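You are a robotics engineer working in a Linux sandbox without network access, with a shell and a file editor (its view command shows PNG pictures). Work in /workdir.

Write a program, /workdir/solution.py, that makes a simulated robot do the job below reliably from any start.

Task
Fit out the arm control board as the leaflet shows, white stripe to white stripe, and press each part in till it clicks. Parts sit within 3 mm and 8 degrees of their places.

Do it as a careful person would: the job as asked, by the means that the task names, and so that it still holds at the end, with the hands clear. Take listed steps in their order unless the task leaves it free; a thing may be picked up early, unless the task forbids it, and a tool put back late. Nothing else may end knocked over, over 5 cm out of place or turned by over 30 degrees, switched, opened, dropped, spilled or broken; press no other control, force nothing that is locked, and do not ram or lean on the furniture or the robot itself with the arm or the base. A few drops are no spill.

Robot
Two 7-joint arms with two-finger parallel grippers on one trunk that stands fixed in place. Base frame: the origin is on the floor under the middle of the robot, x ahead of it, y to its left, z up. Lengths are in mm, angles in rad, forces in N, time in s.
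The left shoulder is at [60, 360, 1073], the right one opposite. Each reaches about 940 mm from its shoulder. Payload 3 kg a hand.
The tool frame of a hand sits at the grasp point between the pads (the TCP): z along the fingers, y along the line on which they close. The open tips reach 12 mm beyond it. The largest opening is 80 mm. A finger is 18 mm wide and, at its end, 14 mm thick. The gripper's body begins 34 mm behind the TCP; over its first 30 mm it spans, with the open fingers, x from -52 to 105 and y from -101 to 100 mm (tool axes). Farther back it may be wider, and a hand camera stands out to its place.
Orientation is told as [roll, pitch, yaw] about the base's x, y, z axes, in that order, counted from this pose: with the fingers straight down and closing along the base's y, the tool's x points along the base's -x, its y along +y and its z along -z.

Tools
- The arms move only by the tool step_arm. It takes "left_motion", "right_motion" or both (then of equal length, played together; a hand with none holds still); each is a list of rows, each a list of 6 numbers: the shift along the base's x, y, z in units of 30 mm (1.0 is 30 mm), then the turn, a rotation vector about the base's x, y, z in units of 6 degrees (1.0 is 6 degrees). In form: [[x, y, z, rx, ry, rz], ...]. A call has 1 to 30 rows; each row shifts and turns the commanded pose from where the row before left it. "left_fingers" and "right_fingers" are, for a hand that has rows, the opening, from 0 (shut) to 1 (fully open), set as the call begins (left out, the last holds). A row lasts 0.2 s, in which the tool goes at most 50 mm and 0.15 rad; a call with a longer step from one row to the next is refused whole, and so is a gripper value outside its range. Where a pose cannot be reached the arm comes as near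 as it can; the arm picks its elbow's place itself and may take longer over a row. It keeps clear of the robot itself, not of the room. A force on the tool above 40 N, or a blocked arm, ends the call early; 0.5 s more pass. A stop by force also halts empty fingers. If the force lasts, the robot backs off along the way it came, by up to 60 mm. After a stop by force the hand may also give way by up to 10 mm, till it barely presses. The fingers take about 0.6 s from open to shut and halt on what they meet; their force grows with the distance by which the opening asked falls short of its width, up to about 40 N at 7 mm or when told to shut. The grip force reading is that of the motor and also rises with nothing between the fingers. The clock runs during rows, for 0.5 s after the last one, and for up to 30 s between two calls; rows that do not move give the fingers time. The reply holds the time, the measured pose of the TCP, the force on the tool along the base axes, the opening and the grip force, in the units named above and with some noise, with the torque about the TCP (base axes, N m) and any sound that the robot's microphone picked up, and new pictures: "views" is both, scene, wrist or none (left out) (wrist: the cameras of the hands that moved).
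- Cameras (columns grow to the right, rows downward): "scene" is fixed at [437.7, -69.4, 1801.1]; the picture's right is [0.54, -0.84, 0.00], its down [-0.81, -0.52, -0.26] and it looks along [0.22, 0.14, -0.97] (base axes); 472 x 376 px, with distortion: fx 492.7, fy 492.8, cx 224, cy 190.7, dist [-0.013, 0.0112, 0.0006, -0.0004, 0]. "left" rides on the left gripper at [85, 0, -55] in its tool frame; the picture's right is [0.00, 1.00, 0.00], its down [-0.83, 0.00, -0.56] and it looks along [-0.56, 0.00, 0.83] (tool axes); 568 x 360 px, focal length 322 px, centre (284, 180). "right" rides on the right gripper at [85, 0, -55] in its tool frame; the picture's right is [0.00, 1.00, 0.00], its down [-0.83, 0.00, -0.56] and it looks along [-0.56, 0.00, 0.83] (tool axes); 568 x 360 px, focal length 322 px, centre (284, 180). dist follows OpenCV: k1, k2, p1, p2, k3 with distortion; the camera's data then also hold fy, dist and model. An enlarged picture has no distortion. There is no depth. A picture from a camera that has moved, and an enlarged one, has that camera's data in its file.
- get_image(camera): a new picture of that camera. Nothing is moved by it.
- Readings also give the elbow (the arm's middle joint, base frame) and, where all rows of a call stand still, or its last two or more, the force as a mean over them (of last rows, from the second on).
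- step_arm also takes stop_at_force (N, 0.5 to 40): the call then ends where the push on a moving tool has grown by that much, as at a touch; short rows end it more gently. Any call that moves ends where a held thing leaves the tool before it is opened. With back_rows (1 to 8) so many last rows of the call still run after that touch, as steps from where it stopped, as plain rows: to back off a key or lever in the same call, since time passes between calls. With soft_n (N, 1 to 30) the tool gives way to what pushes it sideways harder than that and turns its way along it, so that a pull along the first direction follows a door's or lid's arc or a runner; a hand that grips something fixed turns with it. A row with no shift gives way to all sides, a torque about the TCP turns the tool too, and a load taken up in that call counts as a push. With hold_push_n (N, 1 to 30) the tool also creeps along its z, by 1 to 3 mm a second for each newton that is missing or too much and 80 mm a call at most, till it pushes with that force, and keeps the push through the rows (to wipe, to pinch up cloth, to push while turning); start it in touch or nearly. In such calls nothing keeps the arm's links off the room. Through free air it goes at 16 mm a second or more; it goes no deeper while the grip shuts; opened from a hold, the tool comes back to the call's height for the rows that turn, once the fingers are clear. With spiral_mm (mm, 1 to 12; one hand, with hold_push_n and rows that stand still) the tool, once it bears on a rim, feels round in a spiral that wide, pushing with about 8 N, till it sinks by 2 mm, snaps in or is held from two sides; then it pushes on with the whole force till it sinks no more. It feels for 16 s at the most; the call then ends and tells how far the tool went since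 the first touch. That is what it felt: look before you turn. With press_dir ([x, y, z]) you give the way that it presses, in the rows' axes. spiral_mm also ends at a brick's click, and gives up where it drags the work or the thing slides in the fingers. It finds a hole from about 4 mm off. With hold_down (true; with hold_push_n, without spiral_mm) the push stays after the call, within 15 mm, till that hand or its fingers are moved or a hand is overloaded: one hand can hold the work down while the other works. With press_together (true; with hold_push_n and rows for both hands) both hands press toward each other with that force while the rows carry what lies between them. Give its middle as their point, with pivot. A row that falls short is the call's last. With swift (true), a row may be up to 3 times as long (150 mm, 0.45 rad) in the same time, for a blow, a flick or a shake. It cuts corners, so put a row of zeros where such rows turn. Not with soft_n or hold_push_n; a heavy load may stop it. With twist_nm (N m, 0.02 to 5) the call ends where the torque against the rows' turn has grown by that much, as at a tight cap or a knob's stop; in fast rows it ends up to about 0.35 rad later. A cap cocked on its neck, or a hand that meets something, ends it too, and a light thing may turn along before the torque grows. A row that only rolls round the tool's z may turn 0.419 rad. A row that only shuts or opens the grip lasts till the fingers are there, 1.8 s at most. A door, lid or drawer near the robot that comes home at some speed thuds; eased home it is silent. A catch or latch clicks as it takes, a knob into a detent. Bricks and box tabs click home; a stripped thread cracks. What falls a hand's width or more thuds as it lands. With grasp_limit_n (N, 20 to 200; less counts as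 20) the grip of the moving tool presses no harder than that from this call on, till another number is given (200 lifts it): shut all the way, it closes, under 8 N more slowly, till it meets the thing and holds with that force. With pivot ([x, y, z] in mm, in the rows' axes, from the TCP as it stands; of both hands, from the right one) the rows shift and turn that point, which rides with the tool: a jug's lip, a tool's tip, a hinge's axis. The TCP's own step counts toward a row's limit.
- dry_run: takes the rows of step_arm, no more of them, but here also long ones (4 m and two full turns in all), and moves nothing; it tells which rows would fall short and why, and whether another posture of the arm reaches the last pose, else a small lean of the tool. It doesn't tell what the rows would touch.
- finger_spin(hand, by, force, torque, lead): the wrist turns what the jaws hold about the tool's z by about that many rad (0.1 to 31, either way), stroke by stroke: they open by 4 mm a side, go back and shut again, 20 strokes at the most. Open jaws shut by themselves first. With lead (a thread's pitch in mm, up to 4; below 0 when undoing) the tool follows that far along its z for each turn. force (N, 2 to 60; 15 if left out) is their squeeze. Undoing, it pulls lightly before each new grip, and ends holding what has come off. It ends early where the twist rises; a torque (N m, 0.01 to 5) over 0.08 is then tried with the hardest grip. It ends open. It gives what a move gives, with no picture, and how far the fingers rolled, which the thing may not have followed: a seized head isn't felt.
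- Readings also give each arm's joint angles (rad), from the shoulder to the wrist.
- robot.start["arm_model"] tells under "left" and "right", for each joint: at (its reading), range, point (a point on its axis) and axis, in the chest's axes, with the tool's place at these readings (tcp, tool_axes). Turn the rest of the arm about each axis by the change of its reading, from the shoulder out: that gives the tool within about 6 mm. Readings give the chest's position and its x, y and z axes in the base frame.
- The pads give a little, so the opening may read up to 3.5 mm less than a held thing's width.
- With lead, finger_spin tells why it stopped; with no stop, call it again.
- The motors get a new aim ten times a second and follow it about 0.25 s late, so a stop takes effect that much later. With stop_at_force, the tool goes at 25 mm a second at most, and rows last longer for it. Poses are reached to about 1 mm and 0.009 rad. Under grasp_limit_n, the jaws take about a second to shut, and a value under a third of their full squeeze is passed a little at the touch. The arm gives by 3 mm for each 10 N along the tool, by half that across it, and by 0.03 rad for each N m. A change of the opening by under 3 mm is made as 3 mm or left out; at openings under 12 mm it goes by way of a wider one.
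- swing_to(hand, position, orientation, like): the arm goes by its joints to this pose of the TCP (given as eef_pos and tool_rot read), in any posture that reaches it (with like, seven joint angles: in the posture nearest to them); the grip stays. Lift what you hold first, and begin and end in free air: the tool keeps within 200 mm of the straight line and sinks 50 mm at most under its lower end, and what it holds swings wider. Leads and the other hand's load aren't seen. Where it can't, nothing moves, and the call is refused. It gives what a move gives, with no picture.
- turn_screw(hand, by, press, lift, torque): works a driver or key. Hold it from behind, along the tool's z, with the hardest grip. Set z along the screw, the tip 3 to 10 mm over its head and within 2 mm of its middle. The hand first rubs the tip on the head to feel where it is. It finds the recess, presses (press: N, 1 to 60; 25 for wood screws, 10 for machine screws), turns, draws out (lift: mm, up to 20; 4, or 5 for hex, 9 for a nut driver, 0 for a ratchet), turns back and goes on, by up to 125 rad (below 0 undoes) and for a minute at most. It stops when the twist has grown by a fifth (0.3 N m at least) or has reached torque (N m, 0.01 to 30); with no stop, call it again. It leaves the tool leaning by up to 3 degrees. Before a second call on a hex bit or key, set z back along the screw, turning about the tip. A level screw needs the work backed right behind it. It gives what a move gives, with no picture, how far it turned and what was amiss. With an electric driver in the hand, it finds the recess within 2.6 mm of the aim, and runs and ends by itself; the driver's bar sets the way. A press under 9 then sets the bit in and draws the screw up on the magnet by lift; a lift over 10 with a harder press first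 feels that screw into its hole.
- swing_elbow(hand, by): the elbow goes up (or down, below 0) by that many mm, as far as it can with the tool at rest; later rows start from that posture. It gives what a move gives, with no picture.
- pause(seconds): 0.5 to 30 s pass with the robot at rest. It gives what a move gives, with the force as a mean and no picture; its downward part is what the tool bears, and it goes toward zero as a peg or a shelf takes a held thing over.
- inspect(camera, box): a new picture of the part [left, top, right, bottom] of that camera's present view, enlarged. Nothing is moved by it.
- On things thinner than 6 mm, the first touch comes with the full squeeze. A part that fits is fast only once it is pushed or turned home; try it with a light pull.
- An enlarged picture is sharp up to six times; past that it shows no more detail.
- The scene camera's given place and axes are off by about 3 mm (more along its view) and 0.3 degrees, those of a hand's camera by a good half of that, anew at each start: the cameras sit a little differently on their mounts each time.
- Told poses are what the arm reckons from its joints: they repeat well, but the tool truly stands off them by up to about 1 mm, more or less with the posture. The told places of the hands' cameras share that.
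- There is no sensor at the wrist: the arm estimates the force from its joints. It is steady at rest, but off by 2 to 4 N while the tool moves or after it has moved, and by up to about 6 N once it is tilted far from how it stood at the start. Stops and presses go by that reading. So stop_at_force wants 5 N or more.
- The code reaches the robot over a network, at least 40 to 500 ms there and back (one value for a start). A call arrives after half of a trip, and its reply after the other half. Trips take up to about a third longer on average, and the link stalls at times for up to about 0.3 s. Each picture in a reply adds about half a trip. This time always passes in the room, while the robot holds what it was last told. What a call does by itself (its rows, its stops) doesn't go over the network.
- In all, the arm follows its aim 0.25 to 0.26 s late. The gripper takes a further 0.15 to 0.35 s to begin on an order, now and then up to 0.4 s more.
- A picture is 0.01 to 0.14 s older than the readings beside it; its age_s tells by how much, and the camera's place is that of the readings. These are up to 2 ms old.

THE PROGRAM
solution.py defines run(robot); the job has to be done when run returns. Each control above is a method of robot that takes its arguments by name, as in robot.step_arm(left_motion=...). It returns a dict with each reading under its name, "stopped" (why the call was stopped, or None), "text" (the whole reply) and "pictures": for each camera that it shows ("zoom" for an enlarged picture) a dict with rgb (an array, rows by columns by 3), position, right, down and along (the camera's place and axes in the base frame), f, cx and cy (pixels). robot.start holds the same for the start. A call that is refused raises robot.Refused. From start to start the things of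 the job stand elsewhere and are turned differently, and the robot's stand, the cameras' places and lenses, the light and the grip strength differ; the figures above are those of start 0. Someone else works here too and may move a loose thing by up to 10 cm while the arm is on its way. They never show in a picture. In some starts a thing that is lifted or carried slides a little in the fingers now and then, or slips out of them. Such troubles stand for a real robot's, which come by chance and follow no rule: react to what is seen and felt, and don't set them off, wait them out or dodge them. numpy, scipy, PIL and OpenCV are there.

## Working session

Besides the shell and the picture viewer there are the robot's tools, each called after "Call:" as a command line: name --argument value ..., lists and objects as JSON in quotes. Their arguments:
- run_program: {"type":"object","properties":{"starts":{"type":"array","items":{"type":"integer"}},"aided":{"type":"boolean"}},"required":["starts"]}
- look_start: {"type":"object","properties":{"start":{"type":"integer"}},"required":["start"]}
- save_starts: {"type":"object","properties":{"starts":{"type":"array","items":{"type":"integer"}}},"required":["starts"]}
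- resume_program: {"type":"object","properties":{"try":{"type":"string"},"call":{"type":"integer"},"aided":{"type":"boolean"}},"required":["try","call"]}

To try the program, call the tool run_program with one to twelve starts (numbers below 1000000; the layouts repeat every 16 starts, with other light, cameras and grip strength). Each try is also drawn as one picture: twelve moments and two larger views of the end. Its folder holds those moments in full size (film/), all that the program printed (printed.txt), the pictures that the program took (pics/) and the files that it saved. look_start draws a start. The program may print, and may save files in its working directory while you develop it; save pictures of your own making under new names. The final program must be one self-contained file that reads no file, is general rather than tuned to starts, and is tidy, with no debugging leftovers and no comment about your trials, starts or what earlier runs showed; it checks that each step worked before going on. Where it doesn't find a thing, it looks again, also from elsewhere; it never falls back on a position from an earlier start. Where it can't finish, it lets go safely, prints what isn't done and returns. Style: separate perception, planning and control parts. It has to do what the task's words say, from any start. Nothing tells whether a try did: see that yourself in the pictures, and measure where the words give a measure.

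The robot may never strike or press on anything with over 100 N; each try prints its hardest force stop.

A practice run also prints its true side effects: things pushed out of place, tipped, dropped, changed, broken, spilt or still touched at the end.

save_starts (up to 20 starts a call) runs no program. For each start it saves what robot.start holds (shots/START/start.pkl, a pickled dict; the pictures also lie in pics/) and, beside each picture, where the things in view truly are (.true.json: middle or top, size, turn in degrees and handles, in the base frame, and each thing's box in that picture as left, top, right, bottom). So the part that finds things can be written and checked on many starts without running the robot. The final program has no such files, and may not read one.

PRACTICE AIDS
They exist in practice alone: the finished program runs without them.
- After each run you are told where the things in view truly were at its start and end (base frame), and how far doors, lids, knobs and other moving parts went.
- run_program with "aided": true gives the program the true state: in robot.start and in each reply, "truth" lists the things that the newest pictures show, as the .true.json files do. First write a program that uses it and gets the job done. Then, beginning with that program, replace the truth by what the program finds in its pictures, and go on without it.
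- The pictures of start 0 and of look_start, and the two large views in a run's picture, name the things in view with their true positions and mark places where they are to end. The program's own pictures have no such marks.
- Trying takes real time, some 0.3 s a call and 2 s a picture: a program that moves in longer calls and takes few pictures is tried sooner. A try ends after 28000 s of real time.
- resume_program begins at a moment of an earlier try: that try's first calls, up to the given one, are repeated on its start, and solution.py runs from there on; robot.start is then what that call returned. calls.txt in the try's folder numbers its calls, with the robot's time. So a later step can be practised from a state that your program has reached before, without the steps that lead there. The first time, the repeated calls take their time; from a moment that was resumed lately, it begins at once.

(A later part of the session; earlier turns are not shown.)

```bash
cd /workdir; cat src/35_recognise.py src/50_route.py
```

```text
def mingled_colours():
    """For a surface of each colour, how readily other colours show on it: print, holes, shade."""
    table = np.eye(OTHER + 1, dtype=np.float32)
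    table[LACQUER, [WHITE, BLACK, MOSS, GOLD, GREEN]] = 0.6, 0.4, 0.4, 0.2, 0.2
    table[FOAM, BLACK] = 0.15
    table[HOLLOW] = table[BLACK] + table[LACQUER]
    table[PRINT] = 0.6
    table[OTHER, [SILVER, BLACK, TABLE, LACQUER]] = 1, 1, 1, 0.5
    return table


MINGLED = mingled_colours()


class Patch:
    """A flat grid of points in a view; at each, the log odds of every colour against what is known to be there."""

    def __init__(self, view, frame, half_size, step):
        self.view, self.frame, self.step = view, frame, step
        across, down = np.meshgrid(*(np.arange(-n, n + 1) * step for n in np.round(np.divide(half_size, step))))
        self.points = apply(frame, np.stack([across, down, 0 * down], -1))
        self.rays = unit(self.points - view.eye)
        depth, colour = view.cast(self.rays.reshape(-1, 3), view.screens + view.ground)
        self.depth = np.where(view.shows(self.points), depth.reshape(down.shape), 0)
        spread = 2 * round(1.8 / step) + 1
        expected = cv2.dilate(MINGLED[colour.reshape(down.shape)], np.ones((spread, spread)))
        self.suits = colour_table()[shade_of(view.sample(self.points, step))]
        self.odds = np.log((self.suits + 0.04) / ((self.suits * expected).max(2, keepdims=True) + 0.04))
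        self.odds[self.depth < np.linalg.norm(self.points - view.eye, axis=2) - 30] = 0

    @staticmethod
    def facing(view, point, radius, step):
        sight = unit(point - view.eye)
        right = unit(np.cross(view.camera[:3, 1], sight))
        return Patch(view, pose(point, np.column_stack([right, np.cross(sight, right), sight])), (radius, radius), step)

    def covered(self, shape, frame):
        """Rows, columns and colours of the grid points at which a shape at this pose would be seen."""
        eye, sight = apply(inverse(frame), self.view.eye), apply(frame, shape.middle) - self.view.eye
        rows, columns = np.nonzero(self.rays @ sight > np.sqrt(max(sight @ sight - shape.radius ** 2, 0)))
        depth, colours, _ = shape.cast(eye, self.rays[rows, columns] @ frame[:3, :3])
        seen = depth < np.minimum(self.depth[rows, columns] + 1.5, 1e4)
        return rows[seen], columns[seen], colours[seen]


class Gallery:
    """Small pictures of a kind of part from all sides, one layer for each of its colours."""

    HALF, SHIFT, ROLLS, SIDES = 11, 8, 36, 300

    def __init__(self, shape):
        self.step = shape.radius / (self.HALF - 0.2)
        self.colours = np.unique(shape.colours[:-1])
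        height, angle = np.linspace(-1, 1, 2 * self.SIDES + 1)[1::2], np.arange(self.SIDES) * np.pi * (3 - 5 ** 0.5)
        sights = np.column_stack([np.cos(angle), np.sin(angle), height / np.sqrt(1 - height ** 2)])
        sights = unit(sights)
        rights = unit(np.cross(sights, UP))
        self.axes = np.stack([rights, np.cross(sights, rights), sights], -1)
        ticks = np.arange(-self.HALF, self.HALF + 1)
        self.inside = np.hypot(*np.meshgrid(ticks, ticks)) <= self.HALF
        cells = np.stack(np.meshgrid(ticks, ticks), -1)[self.inside]
        spots = (cells[:, None] + np.array([(-1, -3), (3, -1), (1, 3), (-3, 1)]) / 8).reshape(-1, 2) * self.step
        layers = []
        for axes in np.array_split(self.axes, 30):
            origins = shape.middle + spots @ np.swapaxes(axes[..., :2], 1, 2) - 100 * axes[:, None, :, 2]
            seen = shape.cast(origins.reshape(-1, 3), np.repeat(axes[..., 2], len(spots), 0))[1]
            layers.append((seen.reshape(len(axes), -1, 4, 1) == self.colours).mean(2, dtype=np.float32))
        self.pictures = np.concatenate(layers).reshape(self.SIDES, -1)
        self.area = self.pictures.sum(1).max()

    def bound(self, patch):
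        """A score that no match in the patch exceeds."""
        near = np.linalg.norm(patch.points - patch.frame[:3, 3], axis=2) < (self.HALF + self.SHIFT) * self.step
        odds = np.sort(patch.odds[near][:, self.colours].max(1).clip(0))
        return odds[-int(self.area * (self.step / patch.step) ** 2):].sum() * patch.step ** 2

    def match(self, patch):
        """For each roll and side: the rotation of the part, its best score, and where its middle then appears."""
        odds = cv2.GaussianBlur(patch.odds[..., self.colours], (0, 0), 0.4 * self.step / patch.step)
        ticks = np.arange(-self.HALF - self.SHIFT, self.HALF + self.SHIFT + 1)
        grid = np.stack(np.meshgrid(ticks, ticks), -1) * self.step
        shifts = grid[self.HALF:-self.HALF, self.HALF:-self.HALF]
        tried = np.linalg.norm(shifts, axis=2) <= (self.SHIFT + 0.01) * self.step
        rows, columns = (a[:, None] + b for a, b in zip(np.nonzero(tried), np.nonzero(self.inside)))
        windows = rows * len(ticks) + columns
        rolls = turn("z", np.arange(self.ROLLS) * 360 / self.ROLLS)
        scores, places = [], []
        for roll in rolls:
            pixels = (grid @ roll[:2, :2].T / patch.step + len(odds) // 2).astype(np.float32)
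            turned = cv2.remap(odds, pixels, None, cv2.INTER_LINEAR).reshape(len(ticks) ** 2, -1)
            table = turned.take(windows, 0).reshape(len(windows), -1) @ self.pictures.T
            scores.append(table.max(0) * self.step ** 2)
            places.append(apply(patch.frame, shifts[tried][table.argmax(0)] @ roll[:, :2].T))
        rotations = (patch.frame[:3, :3] @ rolls)[:, None] @ np.swapaxes(self.axes, 1, 2)
        return rotations, np.array(scores), np.array(places)

    def nearest(self, patch, rotations):
        """Roll and side under which a patch shows the part at each of these rotations."""
        local = patch.frame[:3, :3].T @ rotations
        side = (local[..., 2, :] @ self.axes[..., 2].T).argmax(-1)
        right = (local @ self.axes[side][..., :1])[..., 0]
        roll = np.round(np.arctan2(right[..., 1], right[..., 0]) / (2 * np.pi) * self.ROLLS).astype(int)
        return roll % self.ROLLS, side


@cache
def gallery(kind):
    return Gallery(kind.shape)


def guesses(kind, patches, count=5):
    """Rough poses of a part in some patches, each with its score, best first."""
    matches = [gallery(kind).match(patch) for patch in patches]
    rotations = matches[0][0].reshape(-1, 3, 3)
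    cells = [gallery(kind).nearest(patch, rotations) for patch in patches]
    total = sum(scores[cell] for (_, scores, _), cell in zip(matches, cells))
    found = []
    for _ in range(count):
        best = total.argmax()
        normal, pull = 0.002 * np.eye(3), 0.002 * patches[0].frame[:3, 3]
        for patch, (_, _, places), (roll, side) in zip(patches, matches, cells):
            ray = unit(places[roll[best], side[best]] - patch.view.eye)
            across = np.eye(3) - np.outer(ray, ray)
            normal, pull = normal + across, pull + across @ patch.view.eye
        middle = np.linalg.solve(normal, pull)
        found.append((total[best], pose(middle - rotations[best] @ kind.shape.middle, rotations[best])))
        total[(rotations * rotations[best]).sum((1, 2)) > 1 + 2 * np.cos(np.radians(35))] = -np.inf
    return found


@dataclass(eq=False)
class Part:
    """A part with its pose; the rest tells how well the views bore that out, and how near another reading came."""
    kind: Kind
    pose: np.ndarray
    score: float = 0.0
    support: float = 0.0
    likeness: float = 0.0
    rival: float = 0.0
    views: list = field(default_factory=list)

    @property
    def middle(self):
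        return apply(self.pose, self.kind.shape.middle)

    @property
    def boxes(self):
        return self.kind.boxes.placed(self.pose)

    @property
    def body(self):
        return self.kind.shape, self.pose

    @property
    def plausible(self):
        return self.support > 0.38 and self.likeness > 0.45 and self.score > 100 * len(self.views)

    @property
    def certain(self):
        return self.plausible and self.support > 0.5 and self.rival < 0.93

    def moved(self, frame):
        return replace(self, pose=frame @ self.pose)

    def agrees(self, other, distance=2.0, angle=15.0):
        """Whether another reading gives the same kind and about the same pose."""
        poses = other.pose @ pose(rotation=turn("z", [0] if self.kind.keyed else [0, 180]))
        return (self.kind is other.kind and np.linalg.norm(self.middle - other.middle) < distance
                and min(difference(self.pose, frame)[1] for frame in poses) < angle)


def patches_of(kind, views, point):
    return [Patch.facing(view, point, *((90, 1.2) if kind is FAN else (44, 0.55))) for view in views]


def sinking(shape, frame, ground):
    """How deep a shape at this pose would reach into the ground."""
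    corners = apply(frame, shape.corners)
    lowest = corners[corners[:, 2].argmin()]
    depths = [body.cast(apply(inverse(place), lowest + 40 * UP), -place[2:3, :3])[0][0] for body, place in ground]
    return max(40 - min(depths, default=40), 0)


def measure(kind, guess, patches, **options):
    """Fits a part to the edges in some patches, and scores it by edges and colours."""
    views = [patch.view for patch in patches]
    fitted = fit(kind.shape, guess, views, **options)
    score, area, alike = 6 * (fitted.found - 0.35 * fitted.asked), 0.0, 0.0
    for patch, shift in zip(patches, fitted.shifts):
        cells = patch.covered(kind.shape, shifted(fitted.pose, shift))
        score += patch.odds[cells].sum() * patch.step ** 2
        alike += patch.suits[cells].sum() * patch.step ** 2
        area += len(cells[0]) * patch.step ** 2
    score -= 0.05 * abs(score) * max(sinking(kind.shape, fitted.pose, views[0].ground) - 1, 0)
    return Part(kind, fitted.pose, score, fitted.support, alike / max(area, 1), views=[view.among([]) for view in views])


def lookalikes(part, patches):
    """Poses in which a part looks much the same: turned over, or slid along a line of sight or by one pin."""
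    kind, middle = part.kind, part.kind.shape.middle
    turns = [turn("x", 180)] + [turn(axis, 180) for axis in "yz" if kind.keyed]
    if kind is RELAY:
        turns, middle = turns + [turn("z", 90), turn("x", 90), turn("x", -90)], kind.boxes.centre[0]
    elif kind in (MOTOR_PLUG, RED_FUSE, BLUE_FUSE):
        turns += [turn("y", 90), turn("y", -90)]
    poses = [part.pose @ pose(middle - rotation @ middle, rotation) for rotation in turns]
    slides = [3.4 * patch.frame[:3, 2] for patch in patches[:2] if patches[1:]]
    if GOLD in kind.shape.colours:
        slides.append(2.54 * part.pose[:3, 1])
    return poses + [shifted(part.pose, way) for slide in slides for way in pair(slide)]


def best_of(parts):
    return max(parts, key=lambda part: part.score, default=None)


def contest(parts, patches, **options):
    """The best of some readings and of their lookalikes; patches gives the patches for a kind."""
    for _ in range(3):
        best = best_of(parts)
        shown = patches(best.kind)
        parts = parts + [measure(best.kind, guess, shown, **options) for guess in [best.pose] + lookalikes(best, shown)]
        if best_of(parts).score < 1.03 * best.score:
            break
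    best = best_of(parts)
    rivals = [part.score for part in parts if not best.agrees(part, 4.0)]
    return replace(best, rival=max(rivals, default=0) / max(best.score, 1))


def recognise(views, point, kinds, **options):
    """The part of one of these kinds that best explains the views around a point; None if none does."""
    sized = cache(lambda large: patches_of(FAN if large else None, views, point))

    def patches(kind):
        return sized(kind is FAN)

    bounds = {kind: sum(gallery(kind).bound(patch) for patch in patches(kind)) for kind in kinds}
    rough = []
    for kind in sorted(kinds, key=bounds.get, reverse=True):
        if bounds[kind] > max([100] + [0.9 * score for score, _, _ in rough]):
            rough += [(score, kind, guess) for score, guess in guesses(kind, patches(kind))]
    rough = sorted(rough, key=lambda entry: -entry[0])[:8]
    parts = [measure(kind, guess, patches(kind), reaches=(8, 3.5, 1.5, 0.8) if kind is FAN else (3, 1.5, 0.8), **options)
             for score, kind, guess in rough if score > max(0.6 * rough[0][0], 50)]
    return contest(parts, patches, **options) if parts else None


def find_again(expected, views, slack):
    """A part that should be about where it is expected; another reading of it has to be clearly the better one."""
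    kind = expected.kind
    patches = patches_of(kind, views, expected.middle)
    depth = 4 if views[1:] else 0.25
    options = dict(doubt=(4, 4, depth, 10, 10, 10), axes=patches[0].frame[:3, :3], slack=slack)
    part = measure(kind, expected.pose, patches, reaches=(4, 2, 1, 0.6), **options)
    rival = contest([part], lambda _: patches, **options)
    if rival.support < 0.5:
        rival = best_of([rival, recognise(views, expected.middle, [kind], **options) or rival])
    margin = 0.02 if rival.agrees(part, 8.0) else 0.12
    return rival if rival.score > part.score + margin * max(part.score, 1000) else part


def is_gone(part, view):
    """Whether a view shows the bare bench where a part should lie."""
    if not view.shows(part.middle, 20):
        return False
    patch = Patch.facing(view, part.middle, part.kind.shape.radius + 2, 1.0)
    odds = patch.odds[patch.covered(*part.body)]
    return len(odds) > 50 and odds.mean() < -0.7


def strange_spots(view, board, middle, half_size):
    """Points on the bench, with their strengths, where a view shows something that is not known to be there."""
    patch = Patch(view, board @ pose((*middle, MAT_TOP + 11)), half_size, 1.2)
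    local = apply(inverse(board), patch.points)
    on_bench = (local[..., 0] > -258) & (local[..., 0] < 175) & (np.abs(local[..., 1]) < 378)
    strange = (patch.odds[..., BLACK:HOLLOW].max(2) > 1.7) & on_bench
    strange = cv2.morphologyEx(strange.astype(np.uint8), cv2.MORPH_OPEN, np.ones((3, 3)))
    strength = cv2.GaussianBlur(strange.astype(np.float32), (0, 0), 5)
    peaks = (strength >= cv2.dilate(strength, np.ones((13, 13)))) & (strength > 0.1)
    rays, plane = patch.rays[peaks], np.linalg.norm(patch.points[peaks] - view.eye, axis=1)
    depths = np.clip(patch.depth[peaks] + 9 / rays[:, 2], plane - 30, plane + 3)
    return list(zip(strength[peaks], view.eye + rays * depths[:, None]))


def registered(view, board):
    """The view with its camera shifted so that the board is seen where it is known to be."""
    view, screens = view.among([]), view.screens
    view.screens = [body for body in screens if body[0] is not BOARD]
    fitted = fit(BOARD, board, [view], reaches=(2.5, 1.2, 0.7), doubt=(0.01,) * 6, slack=0.8, count=900)
    view.screens = screens
    if fitted.support > 0.3:
        view.camera = shifted(view.camera, -fitted.shifts[0])
    return view


# ======================================================================================
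# Planning
# ======================================================================================

ROW_SHIFT, ROW_TURN = 42.0, 7.5


def limb(start, end, half_width, overhang):
    """Boxes along rows of segments."""
    along = unit(end - start)
    side = unit(np.cross(along, (0.13, 0.21, 1.0)))
    half = np.full(start.shape, float(half_width))
    half[:, 0] = np.linalg.norm(end - start, axis=1) / 2 + overhang
    return Boxes(((start + end) / 2)[:, None], np.stack([along, side, np.cross(along, side)], -1)[:, None], half[:, None])


def arm_boxes(arm, tools, joints, hand):
    """For rows of tool poses: the given boxes of the hand, then the wrist and the forearm."""
    points = arm.chain.forward(joints)[1]
    groups = [hand.placed(tools), limb(points[:, 5], backed(tools, 205)[:, :3, 3], 48, 45),
              limb(points[:, 3], points[:, 5], 52, 0)]
    return Boxes(*(np.concatenate([getattr(g, name) for g in groups], 1) for name in ("centre", "axes", "half")))


def line(start, goal, shift=ROW_SHIFT):
    """Rows of poses on the straight way to a goal."""
    distance, angle = difference(start, goal)
    count = max(1, int(np.ceil(max(distance / shift, angle / ROW_TURN))))
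    return blend(start, goal, np.arange(1, count + 1) / count)


def sweep(chain, corners, joints):
    """Rows of poses along a chain of points; on its longest leg the tool turns as its joints do."""
    start, goal = corners[0], corners[-1]
    rows, turning = [], len(corners) // 2 - 1
    for index, (a, b) in enumerate(zip(corners, corners[1:])):
        if index != turning:
            rotation = (start if index < turning else goal)[:3, :3]
            rows.append(line(pose(a[:3, 3], rotation), pose(b[:3, 3], rotation)))
            continue
        shares = np.linspace(0, 1, 25)
        tools = chain.forward(joints[0] + shares[:, None] * (joints[1] - joints[0]))[0]
        tools = tools @ blend(inverse(tools[0]) @ start, inverse(tools[-1]) @ goal, shares)
        turns = np.linalg.norm(rotvec(np.swapaxes(tools[1:, :3, :3], 1, 2) @ tools[:-1, :3, :3]), axis=1)
        cost = np.maximum(np.degrees(turns) / ROW_TURN, np.linalg.norm(b[:3, 3] - a[:3, 3]) / 24 / ROW_SHIFT) + 1e-6
        marks = np.r_[0, np.cumsum(cost)]
        at = np.interp(np.linspace(0, marks[-1], int(marks[-1]) + 2)[1:], marks, shares)
        rotations = Slerp(shares, Rotation.from_matrix(tools[:, :3, :3]))(at).as_matrix()
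        rows.append(pose(a[:3, 3] + at[:, None] * (b[:3, 3] - a[:3, 3]), rotations))
    return np.concatenate(rows)


def plan_route(arm, goal, obstacles, margin=15.0):
    """Rows of poses that take an arm to a goal, clear of the obstacles; None if there is no such way."""
    solved, room = arm.chain.solve(goal[None])
    if room[0] < 0:
        return None
    start, joints = arm.aim, (arm.joints, solved[0])
    ways = [[start, goal]]
    for height in (850, 900, 970, 1050):
        lifted = [shifted(end, UP * max(height - end[2, 3], 0)) for end in (start, goal)]
        ways.append([start, *lifted, goal])
    for pull in ((-80, 0, 40), (0, 100 * arm.sign, 40), (-120, 160 * arm.sign, 100)):
        ways.append([start, shifted(start, pull), shifted(goal, pull), goal])
    ways.append([start, backed(start, 70), backed(goal, 70), goal])
    best = None
    for corners in ways:
        rows = sweep(arm.chain, corners, joints)
        steps = np.concatenate([start[None], rows])
        probes = np.concatenate([steps[:1]] + [blend(a, b, (1 / 3, 2 / 3, 1)) for a, b in zip(steps, rows)])
        postures, room = arm.chain.solve(steps)
        if room[1:].min() < 0:
            continue
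        postures = postures[(np.arange(len(probes)) + 1) // 3]
        clear = gaps(arm_boxes(arm, probes, postures, arm.boxes), obstacles, margin)
        travelled = np.r_[0, np.cumsum(np.linalg.norm(np.diff(probes[:, :3, 3], axis=0), axis=1))][:, None]
        needed = np.minimum(clear[0] - 1.5 + 0.1 * travelled, clear[-1] - 1.5 + 0.1 * (travelled[-1] - travelled))
        spare = (clear - np.minimum(needed, margin - 1)).min()
        if spare >= 0:
            return rows
        if clear[1:-1].min() > min(3, clear[0].min(), clear[-1].min()) and (best is None or spare > best[0]):
            best = spare, rows


def directions(azimuths, elevations):
    """Unit vectors for all pairs of these angles, in degrees."""
    azimuth, elevation = np.radians(np.array(list(itertools.product(azimuths, elevations)))).T
    return np.column_stack([np.cos(azimuth) * np.cos(elevation), np.sin(azimuth) * np.cos(elevation), np.sin(elevation)])


def effort(arm, joints, room):
    """Cost of a posture: its way from the present one, and its nearness to the joints' limits."""
    return 0.12 * np.abs(joints - arm.joints).sum(1) + 3 * (0.35 - room).clip(0)


def plan_viewpoints(arm, target, sides, distance, obstacles, merits=0.0):
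    """Tool poses, best first, at which the camera looks at a target from one of these sides."""
    level = unit(np.cross(sides, (0.999, 0.01, 0.04)))
    cameras = pose(target + distance * sides, np.stack([level, np.cross(-sides, level), -sides], -1))
    rolls = pose(rotation=turn("z", np.arange(0, 360, 30)))
    tools = (cameras[:, None] @ rolls @ inverse(arm.mount)).reshape(-1, 4, 4)
    merits = np.repeat(np.broadcast_to(merits, len(sides)), len(rolls))
    free = gaps(arm.boxes.placed(tools), obstacles, 20).min(1) > 18
    tools, merits = tools[free], merits[free]
    if not len(tools):
        return tools
    joints, room = arm.chain.solve(tools)
    good = (room > 0.1) & (gaps(arm_boxes(arm, tools, joints, arm.boxes[:1]), obstacles, 20).min(1) > 18)
    return tools[good][np.argsort((effort(arm, joints, room) - merits)[good])]
```

```bash
cd /workdir; cat src/55_grasp.py src/57_plan.py
```

```text
PLAY, GIVE, LEAST_OPENING = 2.0, 2.0, 12.5
STANDOFF = 45.0


@dataclass
class Grasps:
    """Rows of grasps.

    tools: the hand's pose in the frame of the part.  family: shared by grasps that differ by a shift alone.
    area: what each pad bears on.  lever: how far that lies beside the axis along which the part is pressed home.
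    """
    tools: np.ndarray
    width: np.ndarray
    family: np.ndarray
    area: np.ndarray
    lever: np.ndarray
    cost: np.ndarray
    number: np.ndarray

    @staticmethod
    def stack(groups):
        columns = [np.concatenate(column) for column in zip(*groups)]
        return Grasps(*columns, np.arange(len(columns[0])))

    def __getitem__(self, index):
        return Grasps(*(column[index] for column in vars(self).values()))

    def __len__(self):
        return len(self.width)

    def charged(self, cost):
        """The grasps at a higher cost, cheapest first, without those that cost too much."""
        total = self.cost + cost
        order = np.argsort(total, kind="stable")
        return replace(self, cost=total)[order[total[order] < 50]]

    def hands(self, play=PLAY):
        """The boxes that the hand fills while it closes from some play on each side."""
        opening = np.maximum(self.width + 2 * play, LEAST_OPENING)
        return hand_boxes(opening, (opening - self.width) / 2).placed(self.tools)


def pad_points():
    """Points on a pad's face, as (x, z), with the area that each stands for; two grooves cross the face."""
    x, z = (a.ravel() for a in np.meshgrid(np.arange(-8.25, 8.3, 1.1), np.arange(-5.1, 11.5, 1.1)))
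    area = 1.21 * np.where((np.abs(x) < 3) | (np.abs(z - 3) < 3), 0.4, 1.0) * (np.abs(x) + z < 17.8)
    return np.column_stack([x, z]), area


@cache
def grasps_of(kind):
    """All grasps in which the pads squeeze two opposite faces of a part and touch nothing else of it."""
    points, areas = pad_points()
    found = []
    faces = [(Boxes.from_limits(box), "xyz".index(name)) for box, names in kind.grips for name in names]
    for (box, axis), angle in itertools.product(faces, range(0, 360, 15)):
        closing = np.eye(3)[axis]
        along = from_rotvec(np.radians(angle) * closing) @ np.roll(closing, 1)
        axes = np.column_stack([np.cross(closing, along), closing, along])
        step = (1.0 if angle % 90 == 0 else 1.5) * (2 if kind is FAN else 1)
        wide, _, deep = box.half @ np.abs(axes)
        sideways = np.arange(0, wide + 6.5, step)
        depths = deep - 0.45 - TIP - step * np.arange(-8 // step, 2 * deep / step)
        offsets = np.array(list(itertools.product(np.r_[-sideways[:0:-1], sideways], depths)))
        spots = (offsets[:, None] + points) @ axes[:, ::2].T
        bearing = np.clip(np.where(closing, 9, box.half - np.abs(spots)).min(2) + 0.5, 0, 1) * areas
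        area = bearing.sum(1)
        middle = box.centre + (bearing[..., None] * spots).sum(1) / np.maximum(area, 1e-6)[:, None]
        lever = np.linalg.norm(middle[:, :2] * (1, 1) if axis < 2 else np.full((len(area), 1), 99.0), axis=1)
        tools, width = pose(box.centre + offsets @ axes[:, ::2].T, axes), 2 * box.half[axis]
        hand = Boxes.from_limits(hand_limits(width + 12.4, 6) + (-0.8, 0.8, 0, 0, -30, 0.6))
        good = area > 7
        good[good] = gaps(hand.placed(tools[good]), kind.boxes, 1).min(1) > 0
        for roll in (0, 180):
            same = np.ones(good.sum())
            found.append((tools[good] @ pose(rotation=turn("z", roll)), width * same, len(found) * same,
                          area[good], lever[good], 0 * same))
    return Grasps.stack(found)


def pinches_of(part):
    """Grasps from above across whatever stands out of a part as it lies, good enough to move it elsewhere."""
    shape = part.kind.shape
    points = np.vstack([shape.corners, shape.edge_points[:900]]) - shape.middle
    leans = ((0, 0), (0, 18), (0, -18), (0, 35), (0, -35), (15, 0), (-15, 0), (30, 0), (-30, 0))
    found = []
    for yaw, tilt in itertools.product(np.arange(0, 180, 7.5), leans):
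        axes = part.pose[:3, :3].T @ Rotation.from_euler("ZXY", (yaw, *tilt), degrees=True).as_matrix() @ DOWNWARD
        x, y, z = (points @ axes).T
        depths = z.max() - 0.4 - TIP - np.array([0, 1, 2, 3.5, 5, 7, 9, 12])
        offsets = np.array(list(itertools.product(np.arange(-8, 9, 2.0), depths)))
        beside, ahead = np.abs(x - offsets[:, :1]), z - offsets[:, 1:]
        on_pad = (beside < PAD_HALF + 0.7) & (ahead > PAD_BACK) & (ahead < TIP + 0.5)
        well_on = (beside < PAD_HALF - 1.6) & (ahead > PAD_BACK + 2) & (ahead < TIP - 1.3)
        reach, spans = [], []
        for outward in pair(y):
            reach.append(np.where(on_pad, outward, -99).max(1))
            touch = well_on & (outward > reach[-1][:, None] - 0.7)
            spans.append([[np.where(touch, way * along, -999).max(1) for way in pair(1)] for along in (x, z)])
        first, second = np.array(spans)
        apart = np.linalg.norm((-first - second[:, ::-1]).max(1).clip(0), axis=0)
        width = reach[0] + reach[1]
        skew = np.degrees(np.arctan2(apart, width))
        good = (skew < 33) & (width > 4) & (width < 66)
        middles = np.column_stack([offsets[:, 0], (reach[1] - reach[0]) / 2, offsets[:, 1]])
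        tools, width = pose(shape.middle + middles[good] @ axes.T, axes), width[good]
        cost = (skew / 20) ** 2 + (offsets[:, 0] / 10) ** 2 + 0.07 * (depths[0] - offsets[:, 1])
        cost = cost[good] + 1 + (tilt[0] / 35) ** 2
        for roll in (0, 180):
            same = np.ones(len(width))
            found.append((tools @ pose(rotation=turn("z", roll)), width, len(found) * same, 30 * same, 99 * same, cost))
    return Grasps.stack(found)


def tightness(gap, scale):
    """Cost of passing things at a gap; none from 2.5 times the scale on."""
    return np.where(gap > 0.15 * scale, (scale / np.maximum(gap, 1e-3) - 0.4).clip(0), np.inf)


def crowding(hands, obstacles):
    """Cost of hands among obstacles.  The fingertips may come down very near what lies below them."""
    cost = np.full(len(hands.centre), np.inf)
    obstacles = obstacles.near(hands.centre[:, 0].mean(0), 330) if len(cost) else obstacles
    free = np.flatnonzero(gaps(hands[:, :4], obstacles, 1).min(1, initial=1) > 0.2)
    raised = hands[free]
    raised.centre[:, :4] += 3 * UP
    gap = gaps(raised, obstacles, 10)
    cost[free] = tightness(gap[:, :8].min(1, initial=9), 1.25) + tightness(gap[:, 8:].min(1, initial=99) - 1.5, 3.3)
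    return cost


def strain(arm, tools, obstacles):
    """Cost of reaching these poses and of backing off from them."""
    ends = np.concatenate([tools, shifted(backed(tools, 25), 25 * UP)])
    joints, room = arm.chain.solve(ends)
    clear = gaps(arm_boxes(arm, ends, joints, hand_boxes(20)[:0]), obstacles, 20).min(1)
    room = np.where(clear > 12, room, -1).reshape(2, -1).min(0)
    across = (-arm.sign * tools[:, 1, 3] - 170).clip(0) / 120
    return np.where(room > 0.04, 4 * (0.3 - room).clip(0) + across, np.inf)


def by_family(grasps, judge):
    """A cost judged on the first grasp of each family alone."""
    if not len(grasps):
        return np.zeros(0)
    _, first, member = np.unique(grasps.family, return_index=True, return_inverse=True)
    return judge(grasps[first])[member]


def lean(tools):
    """How far the fingers point away from straight down, in degrees."""
    return np.degrees(np.arccos(np.clip(-tools[..., 2, 2], -1, 1)))


def picking_grasps(arm, part, grasps, obstacles):
    """Those of the grasps by which an arm can pick a part up."""
    tilt = lean(part.pose @ grasps.tools)
    grasps = grasps.charged(np.where(tilt < 62, 0.5 * (tilt / 40) ** 2 + 22 / grasps.area, np.inf))
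    grasps = grasps.charged(by_family(grasps, lambda some: strain(arm, part.pose @ some.tools, obstacles)))
    return grasps.charged(crowding(replace(grasps, tools=part.pose @ grasps.tools).hands(), obstacles))


def pressing_grasps(arm, grasps, seat_poses, obstacles):
    """Those of the grasps with which an arm can press a part into one of these poses."""
    tilt = lean(grasps.tools)
    grasps = grasps.charged(np.where(tilt < 47, (tilt / 30) ** 2 + 50 / grasps.area + (grasps.lever / 4) ** 2, np.inf))
    grasps = grasps[grasps.cost < 7]
    costs = []
    for frame in seat_poses:
        cost = by_family(grasps, lambda some: strain(arm, frame @ some.tools, obstacles))
        near = np.isfinite(cost)
        cost[near] += crowding(replace(grasps, tools=frame @ grasps.tools)[near].hands(2.5), obstacles)
        costs.append(cost)
    return grasps.charged(np.min(costs, 0))


def plan_station(giver, taker, give, take, bench):
    """A pose of the part at which both arms can hold it with these grasps, and its cost; None if there is none."""
    across = unit(take.tools[:3, 2] - give.tools[:3, 2])
    above = unit(-take.tools[:3, 2] - give.tools[:3, 2] + 1e-3 * (give.tools[:3, 0] + give.tools[:3, 1]))
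    above = unit(above - across * (above @ across))
    level = np.array([giver.sign * np.cross(across, above), giver.sign * across, above])
    angles = list(itertools.product((0, -25, 25, -50, 50), (0, -20, 20), range(0, 360, 20)))
    rotations = Rotation.from_euler("ZXY", angles, degrees=True).as_matrix() @ level
    rotations = rotations[np.maximum(lean(rotations @ give.tools[:3, :3]), lean(rotations @ take.tools[:3, :3])) < 102]
    obstacles = bench.obstacles()
    hands = [hand_boxes(grasp.width + 12) for grasp in (give, take)]
    for height in (110, 150, 200):
        places = apply(bench.board, [(-110, 0, height), (-30, 0, height)])
        places[:, 1] *= 0.3
        frames = pose(places[:, None], rotations).reshape(-1, 4, 4)
        for grasp, hand in zip((give, take), hands):
            frames = frames[gaps(hand.placed(frames @ grasp.tools), obstacles, 20).min(1, initial=20) > 16]
        cost, arms = np.zeros(len(frames)), []
        for arm, grasp, hand in zip((giver, taker), (give, take), hands):
            if not len(frames):
                break
            tools = np.concatenate([frames @ grasp.tools, backed(frames @ grasp.tools, STANDOFF)])
            joints, room = arm.chain.solve(tools)
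            arms.append(arm_boxes(arm, tools[:len(frames)], joints[:len(frames)], hand))
            clear = gaps(arms[-1][:, -2:], obstacles, 20).min(1) > 18
            room = room.reshape(2, -1).min(0)
            away = np.abs(joints[:len(frames)] - arm.chain.REST).sum(1)
            cost += np.where(clear & (room > 0.1), 3 * (0.4 - room).clip(0) + 0.05 * away, np.inf)
        for index in np.argsort(cost)[:12]:
            ours, theirs = (boxes[index] for boxes in arms)
            if cost[index] < 9 and min(gaps(ours[-2:], theirs, 30).min(), gaps(theirs[-2:], ours, 30).min()) > 20:
                return frames[index], cost[index] + (height - 110) / 200
    return None


@dataclass
class Pass:
    """A hand-over: the two grasps, and the pose of the part meanwhile."""
    give: Grasps
    take: Grasps
    station: np.ndarray
    cost: float


def holding_boxes(grasp):
    """The boxes, in the part's frame, that a hand fills while it holds a part and lets go of it."""
    return hand_boxes(grasp.width + 6, 3 + GIVE / 2).placed(grasp.tools)


def meeting_cost(holding, takes):
    """Cost of the nearness of one hand, given as boxes in the part's frame, to the hands of other grasps."""
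    gap = gaps(takes.hands(3.0), holding, 8)
    return tightness(gap[:, :8].min(1, initial=9) - 0.6, 1.3) + tightness(gap[:, 8:].min(1, initial=9) - 2, 2.0)


def thinned(grasps, count):
    """At most so many of the grasps of each family, spread over the cheapest of each sideways offset or depth."""
    local = np.round((grasps.tools[:, None, :3, 3] @ grasps.tools[:, :3, :3])[:, 0, ::2], 1)
    keep = np.zeros(len(grasps), bool)
    for column in local.T:
        keep[np.unique(np.column_stack([grasps.family, column]), axis=0, return_index=True)[1]] = True
    return grasps[keep][:count]


def plan_pass(giver, taker, gives, takes, bench, ceiling=12.0):
    """The cheapest hand-over from one of these grasps to one of those; None if none stays below the ceiling."""
    takes, pairs, best = thinned(takes, 400), [], ceiling
    for give in thinned(gives, 500):
        rivals = takes[give.cost + takes.cost < min(best + 0.8, ceiling)]
        if not len(rivals):
            break
        rivals = rivals[rivals.tools[:, :3, 2] @ give.tools[:3, 2] < 0.3]
        rivals = rivals.charged(give.cost + meeting_cost(holding_boxes(give), rivals))
        for index in np.unique(rivals.family, return_index=True)[1]:
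            pairs.append((rivals.cost[index], give, rivals[index]))
            best = min(best, rivals.cost[index])
    plan, tried = None, set()
    for cost, give, take in sorted(pairs, key=lambda entry: entry[0]):
        if cost + 0.3 > (plan.cost if plan else ceiling) or len(tried) > 7:
            break
        if (give.family, take.family) not in tried:
            tried.add((give.family, take.family))
            station = plan_station(giver, taker, give, take, bench)
            if station and (plan is None or cost + station[1] < plan.cost):
                plan = Pass(give, take, station[0], cost + station[1])
    return plan


RESERVE = 1.2


def openness(points, sides, bodies):
    """For each side, the share of the points that the bodies do not hide from there."""
    origins, rays = np.repeat(points, len(sides), 0), np.tile(sides, (len(points), 1))
    hidden = np.zeros(len(rays), bool)
    for shape, frame in bodies:
        hidden |= shape.cast(apply(inverse(frame), origins), rays @ frame[:3, :3])[0] < 250
    return 1 - hidden.reshape(len(points), -1).mean(0)


def novelty(target, sides, eyes):
    """For each side, the sine of its angle with the nearest line of sight that was used already."""
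    return np.linalg.norm(np.cross(sides[:, None], unit(np.array(eyes) - target)), axis=2).min(1)


def remoteness(tools, tool):
    """How far each of some poses lies from one pose; four degrees count as a millimetre."""
    cosine = ((tools[:, :3, :3] * tool[:3, :3]).sum((1, 2)) - 1) / 2
    return np.linalg.norm(tools[:, :3, 3] - tool[:3, 3], axis=1) + np.degrees(np.arccos(cosine.clip(-1, 1))) / 4


def shunning(grasps, failures):
    """The grasps, at a higher cost where they are like those that failed."""
    return grasps.charged(sum((1.5 * (remoteness(grasps.tools, tool) < 7) for tool in failures), 0.0))


def grasp_of(arm):
    """The grasp in which an arm holds its part, as one row."""
    tool, grasps = inverse(arm.held.pose), grasps_of(arm.held.kind)
    off = remoteness(grasps.tools, tool) + (np.abs(grasps.width - arm.opening - GIVE) - 2).clip(0)
    grasp = replace(grasps[[off.argmin()]], tools=tool[None])
    return grasp if off.min() < 6 else replace(grasp, width=np.array([arm.opening + GIVE]), lever=np.array([99.0]))


def plan_presses(arm, seat, bench, failures):
    """The grasps with which an arm can fill a seat."""
    poses = shifted(seat.poses(bench.board), -RESERVE * UP)
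    return pressing_grasps(arm, shunning(grasps_of(seat.kind), failures), poses, bench.obstacles())


def plan_press(arm, seat, bench, failures):
    """The pose in which an arm can press the part that it holds into a seat; None if its grasp does not allow it."""
    grasp, best = shunning(grasp_of(arm), failures), (9.0, None)
    for frame in seat.poses(bench.board):
        usable = pressing_grasps(arm, grasp, [shifted(frame, 0.3 * UP)], bench.obstacles())
        if len(usable) and usable.cost[0] < best[0]:
            best = usable.cost[0], frame
    return best[1]


@dataclass
class Fetch:
    """A part to pick up, and how; aside tells that it is only to be laid elsewhere."""
    arm: "Arm"
    part: Part
    grasp: Grasps
    cost: float
    aside: bool = False


def is_pinned(part, bench):
    """Whether another loose part lies over this one."""
    raised = part.kind.boxes.placed(shifted(part.pose, np.arange(0, 40, 4)[:, None] * UP))
    clear = [gaps(raised, other.boxes, 1).min(1) for other in bench.loose if other is not part]
    return any(gap.min() < min(gap[0], 0) - 2 for gap in clear)


def plan_fetch(seat, parts, arms, bench, failures, ceiling):
    """The best way to pick up one of these parts so that it gets to the seat with one hand-over at most."""
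    presses = {arm: plan_presses(arm, seat, bench, failures) for arm in arms}
    grasps = shunning(grasps_of(seat.kind), failures)
    options = [(arm, part, picking_grasps(arm, part, grasps, bench.obstacles([part])))
               for part in parts if not is_pinned(part, bench) for arm in arms]
    options = sorted((option for option in options if len(option[2])), key=lambda option: option[2].cost[0])
    plan = None
    for arm, part, picks in options:
        _, ours, theirs = np.intersect1d(picks.number, presses[arm].number, return_indices=True)
        direct = picks[ours].charged(presses[arm].cost[theirs])
        if len(direct) and direct.cost[0] < ceiling:
            plan, ceiling = Fetch(arm, part, direct[0], direct.cost[0]), direct.cost[0]
    for arm, part, picks in options:
        if ceiling > 3.5 and len(presses[arm.other]):
            passing = plan_pass(arm, arm.other, picks, presses[arm.other], bench, ceiling - 0.5)
            if passing and passing.cost + 0.5 < ceiling:
                plan, ceiling = Fetch(arm, part, passing.give, passing.cost + 0.5), passing.cost + 0.5
    return plan


def plan_removal(parts, arms, bench, failures, ceiling):
    """The best way to pick up the first of these parts that can be picked up at all, to lay it elsewhere."""
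    for part in parts:
        if is_pinned(part, bench):
            continue
        obstacles, plans = bench.obstacles([part]), []
        for grasps, arm in itertools.product((grasps_of(part.kind), pinches_of(part)), arms):
            picks = picking_grasps(arm, part, shunning(grasps, failures), obstacles)
            if len(picks) and picks.cost[0] < ceiling:
                plans.append(Fetch(arm, part, picks[0], picks.cost[0], aside=True))
        if plans:
            return min(plans, key=lambda plan: plan.cost)
    return None


def parts_near(parts, bench, reach):
    """The other loose parts that come within reach of these, nearest first."""
    boxes = Boxes.join([part.boxes for part in parts])
    apart = {other: gaps(other.boxes, boxes, reach).min() for other in bench.loose if other not in parts}
    return sorted((other for other in apart if apart[other] < reach), key=apart.get)


def plan_next_pick(seat, arms, bench, failures):
    """What to pick up next for a seat: its part, or else something that is in the way; None if nothing can be."""
    seated = Part(seat.kind, seat.poses(bench.board)[0])
    on_board = [part for part in parts_near([seated], bench, 25) if part.middle[2] > bench.board[2, 3]]
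    if on_board:
        return (plan_removal(on_board, arms, bench, failures, 30)
                or plan_removal(parts_near(on_board, bench, 60), arms, bench, failures, 30))
    parts = [part for part in bench.loose if part.kind is seat.kind]
    for ceiling in (7, 14):
        plan = (plan_fetch(seat, parts, arms, bench, failures, ceiling)
                or plan_removal([part for part in parts if not bench.lies_free(part)], arms, bench, failures, ceiling)
                or plan_removal(parts_near(parts, bench, 4 * ceiling), arms, bench, failures, ceiling))
        if plan:
            return plan
    return plan_removal(parts + parts_near([seated], bench, 100), arms, bench, failures, 30)


def plan_lift(arm, obstacles):
    """Two poses by which an arm lifts what it has just grasped, with the least rubbing on the things around."""
    tool, obstacles = arm.aim, obstacles.near(arm.aim[:3, 3], 250)
    sideways = directions(range(0, 360, 45), (0,))
    ways = []
    for nudge, way in itertools.product([0 * UP, *(4 * sideways), *(9 * sideways)], (UP, -tool[:3, 2])):
        first = shifted(tool, nudge + 1.5 * UP)
        probes = shifted(first, np.array([0, 3, 6, 10, 15, 21, 28, 36])[:, None] * way)
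        rubbing = (-gaps(arm.boxes.placed(probes), obstacles, 1).min(1) - 1).clip(0).max()
        ways.append((rubbing + 0.15 * np.linalg.norm(nudge), first, shifted(first, STANDOFF * way)))
    return min(ways, key=lambda way: way[0])[1:]


def plan_put_down(arm, bench):
    """Tool poses, best first, at which the held part lies about flat on a free spot that both arms reach."""
    shape, held = arm.held.body
    spots = apply(bench.board, [(x, y, FOAM_TOP) for x in range(-115, 70, 20) for y in pair(PAD_MIDDLE)])
    reach = np.max([np.linalg.norm((spots - each.chain.points[0])[:, :2], axis=1) for each in (arm, arm.other)], 0)
    room = np.min([np.linalg.norm(spots - part.middle, axis=1) - part.kind.shape.radius for part in bench.loose]
                  + [np.full(len(spots), 200)], 0) - shape.radius
    costs = (reach - 600).clip(0) / 80 + (60 - room).clip(0) / 8
    spots, costs = spots[np.argsort(costs)[:6]], np.sort(costs)[:6]
    leans = np.array(list(itertools.product(range(-45, 46, 5), repeat=2)))
    rotations = Rotation.from_euler("XY", leans, degrees=True).as_matrix() @ DOWNWARD
    middle = apply(held, shape.middle)
    lowest = np.vstack([apply(held, shape.corners), finger_shape(round(arm.opening + 10)).corners]) - middle
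    heights = -(lowest @ rotations[:, 2].T).min(0)
    tumble = heights / 2.5 + (lean(rotations) / 40) ** 2
    tools, total = [], []
    for index, yaw in itertools.product(np.argsort(tumble)[[0, 3, 10]], range(0, 360, 30)):
        rotation = turn("z", yaw) @ rotations[index]
        tools.append(pose(spots + (heights[index] + 0.5) * UP - rotation @ middle, rotation))
        total.append(costs + tumble[index])
    tools, obstacles = np.concatenate(tools), bench.obstacles()
    total = (np.concatenate(total) + strain(arm, tools, obstacles) + 0.002 * remoteness(tools, arm.tool)
             + crowding(hand_boxes(arm.opening + 10).placed(shifted(tools, 1.5 * UP)), obstacles))
    return tools[np.argsort(total)[:np.isfinite(total).sum()]]
```

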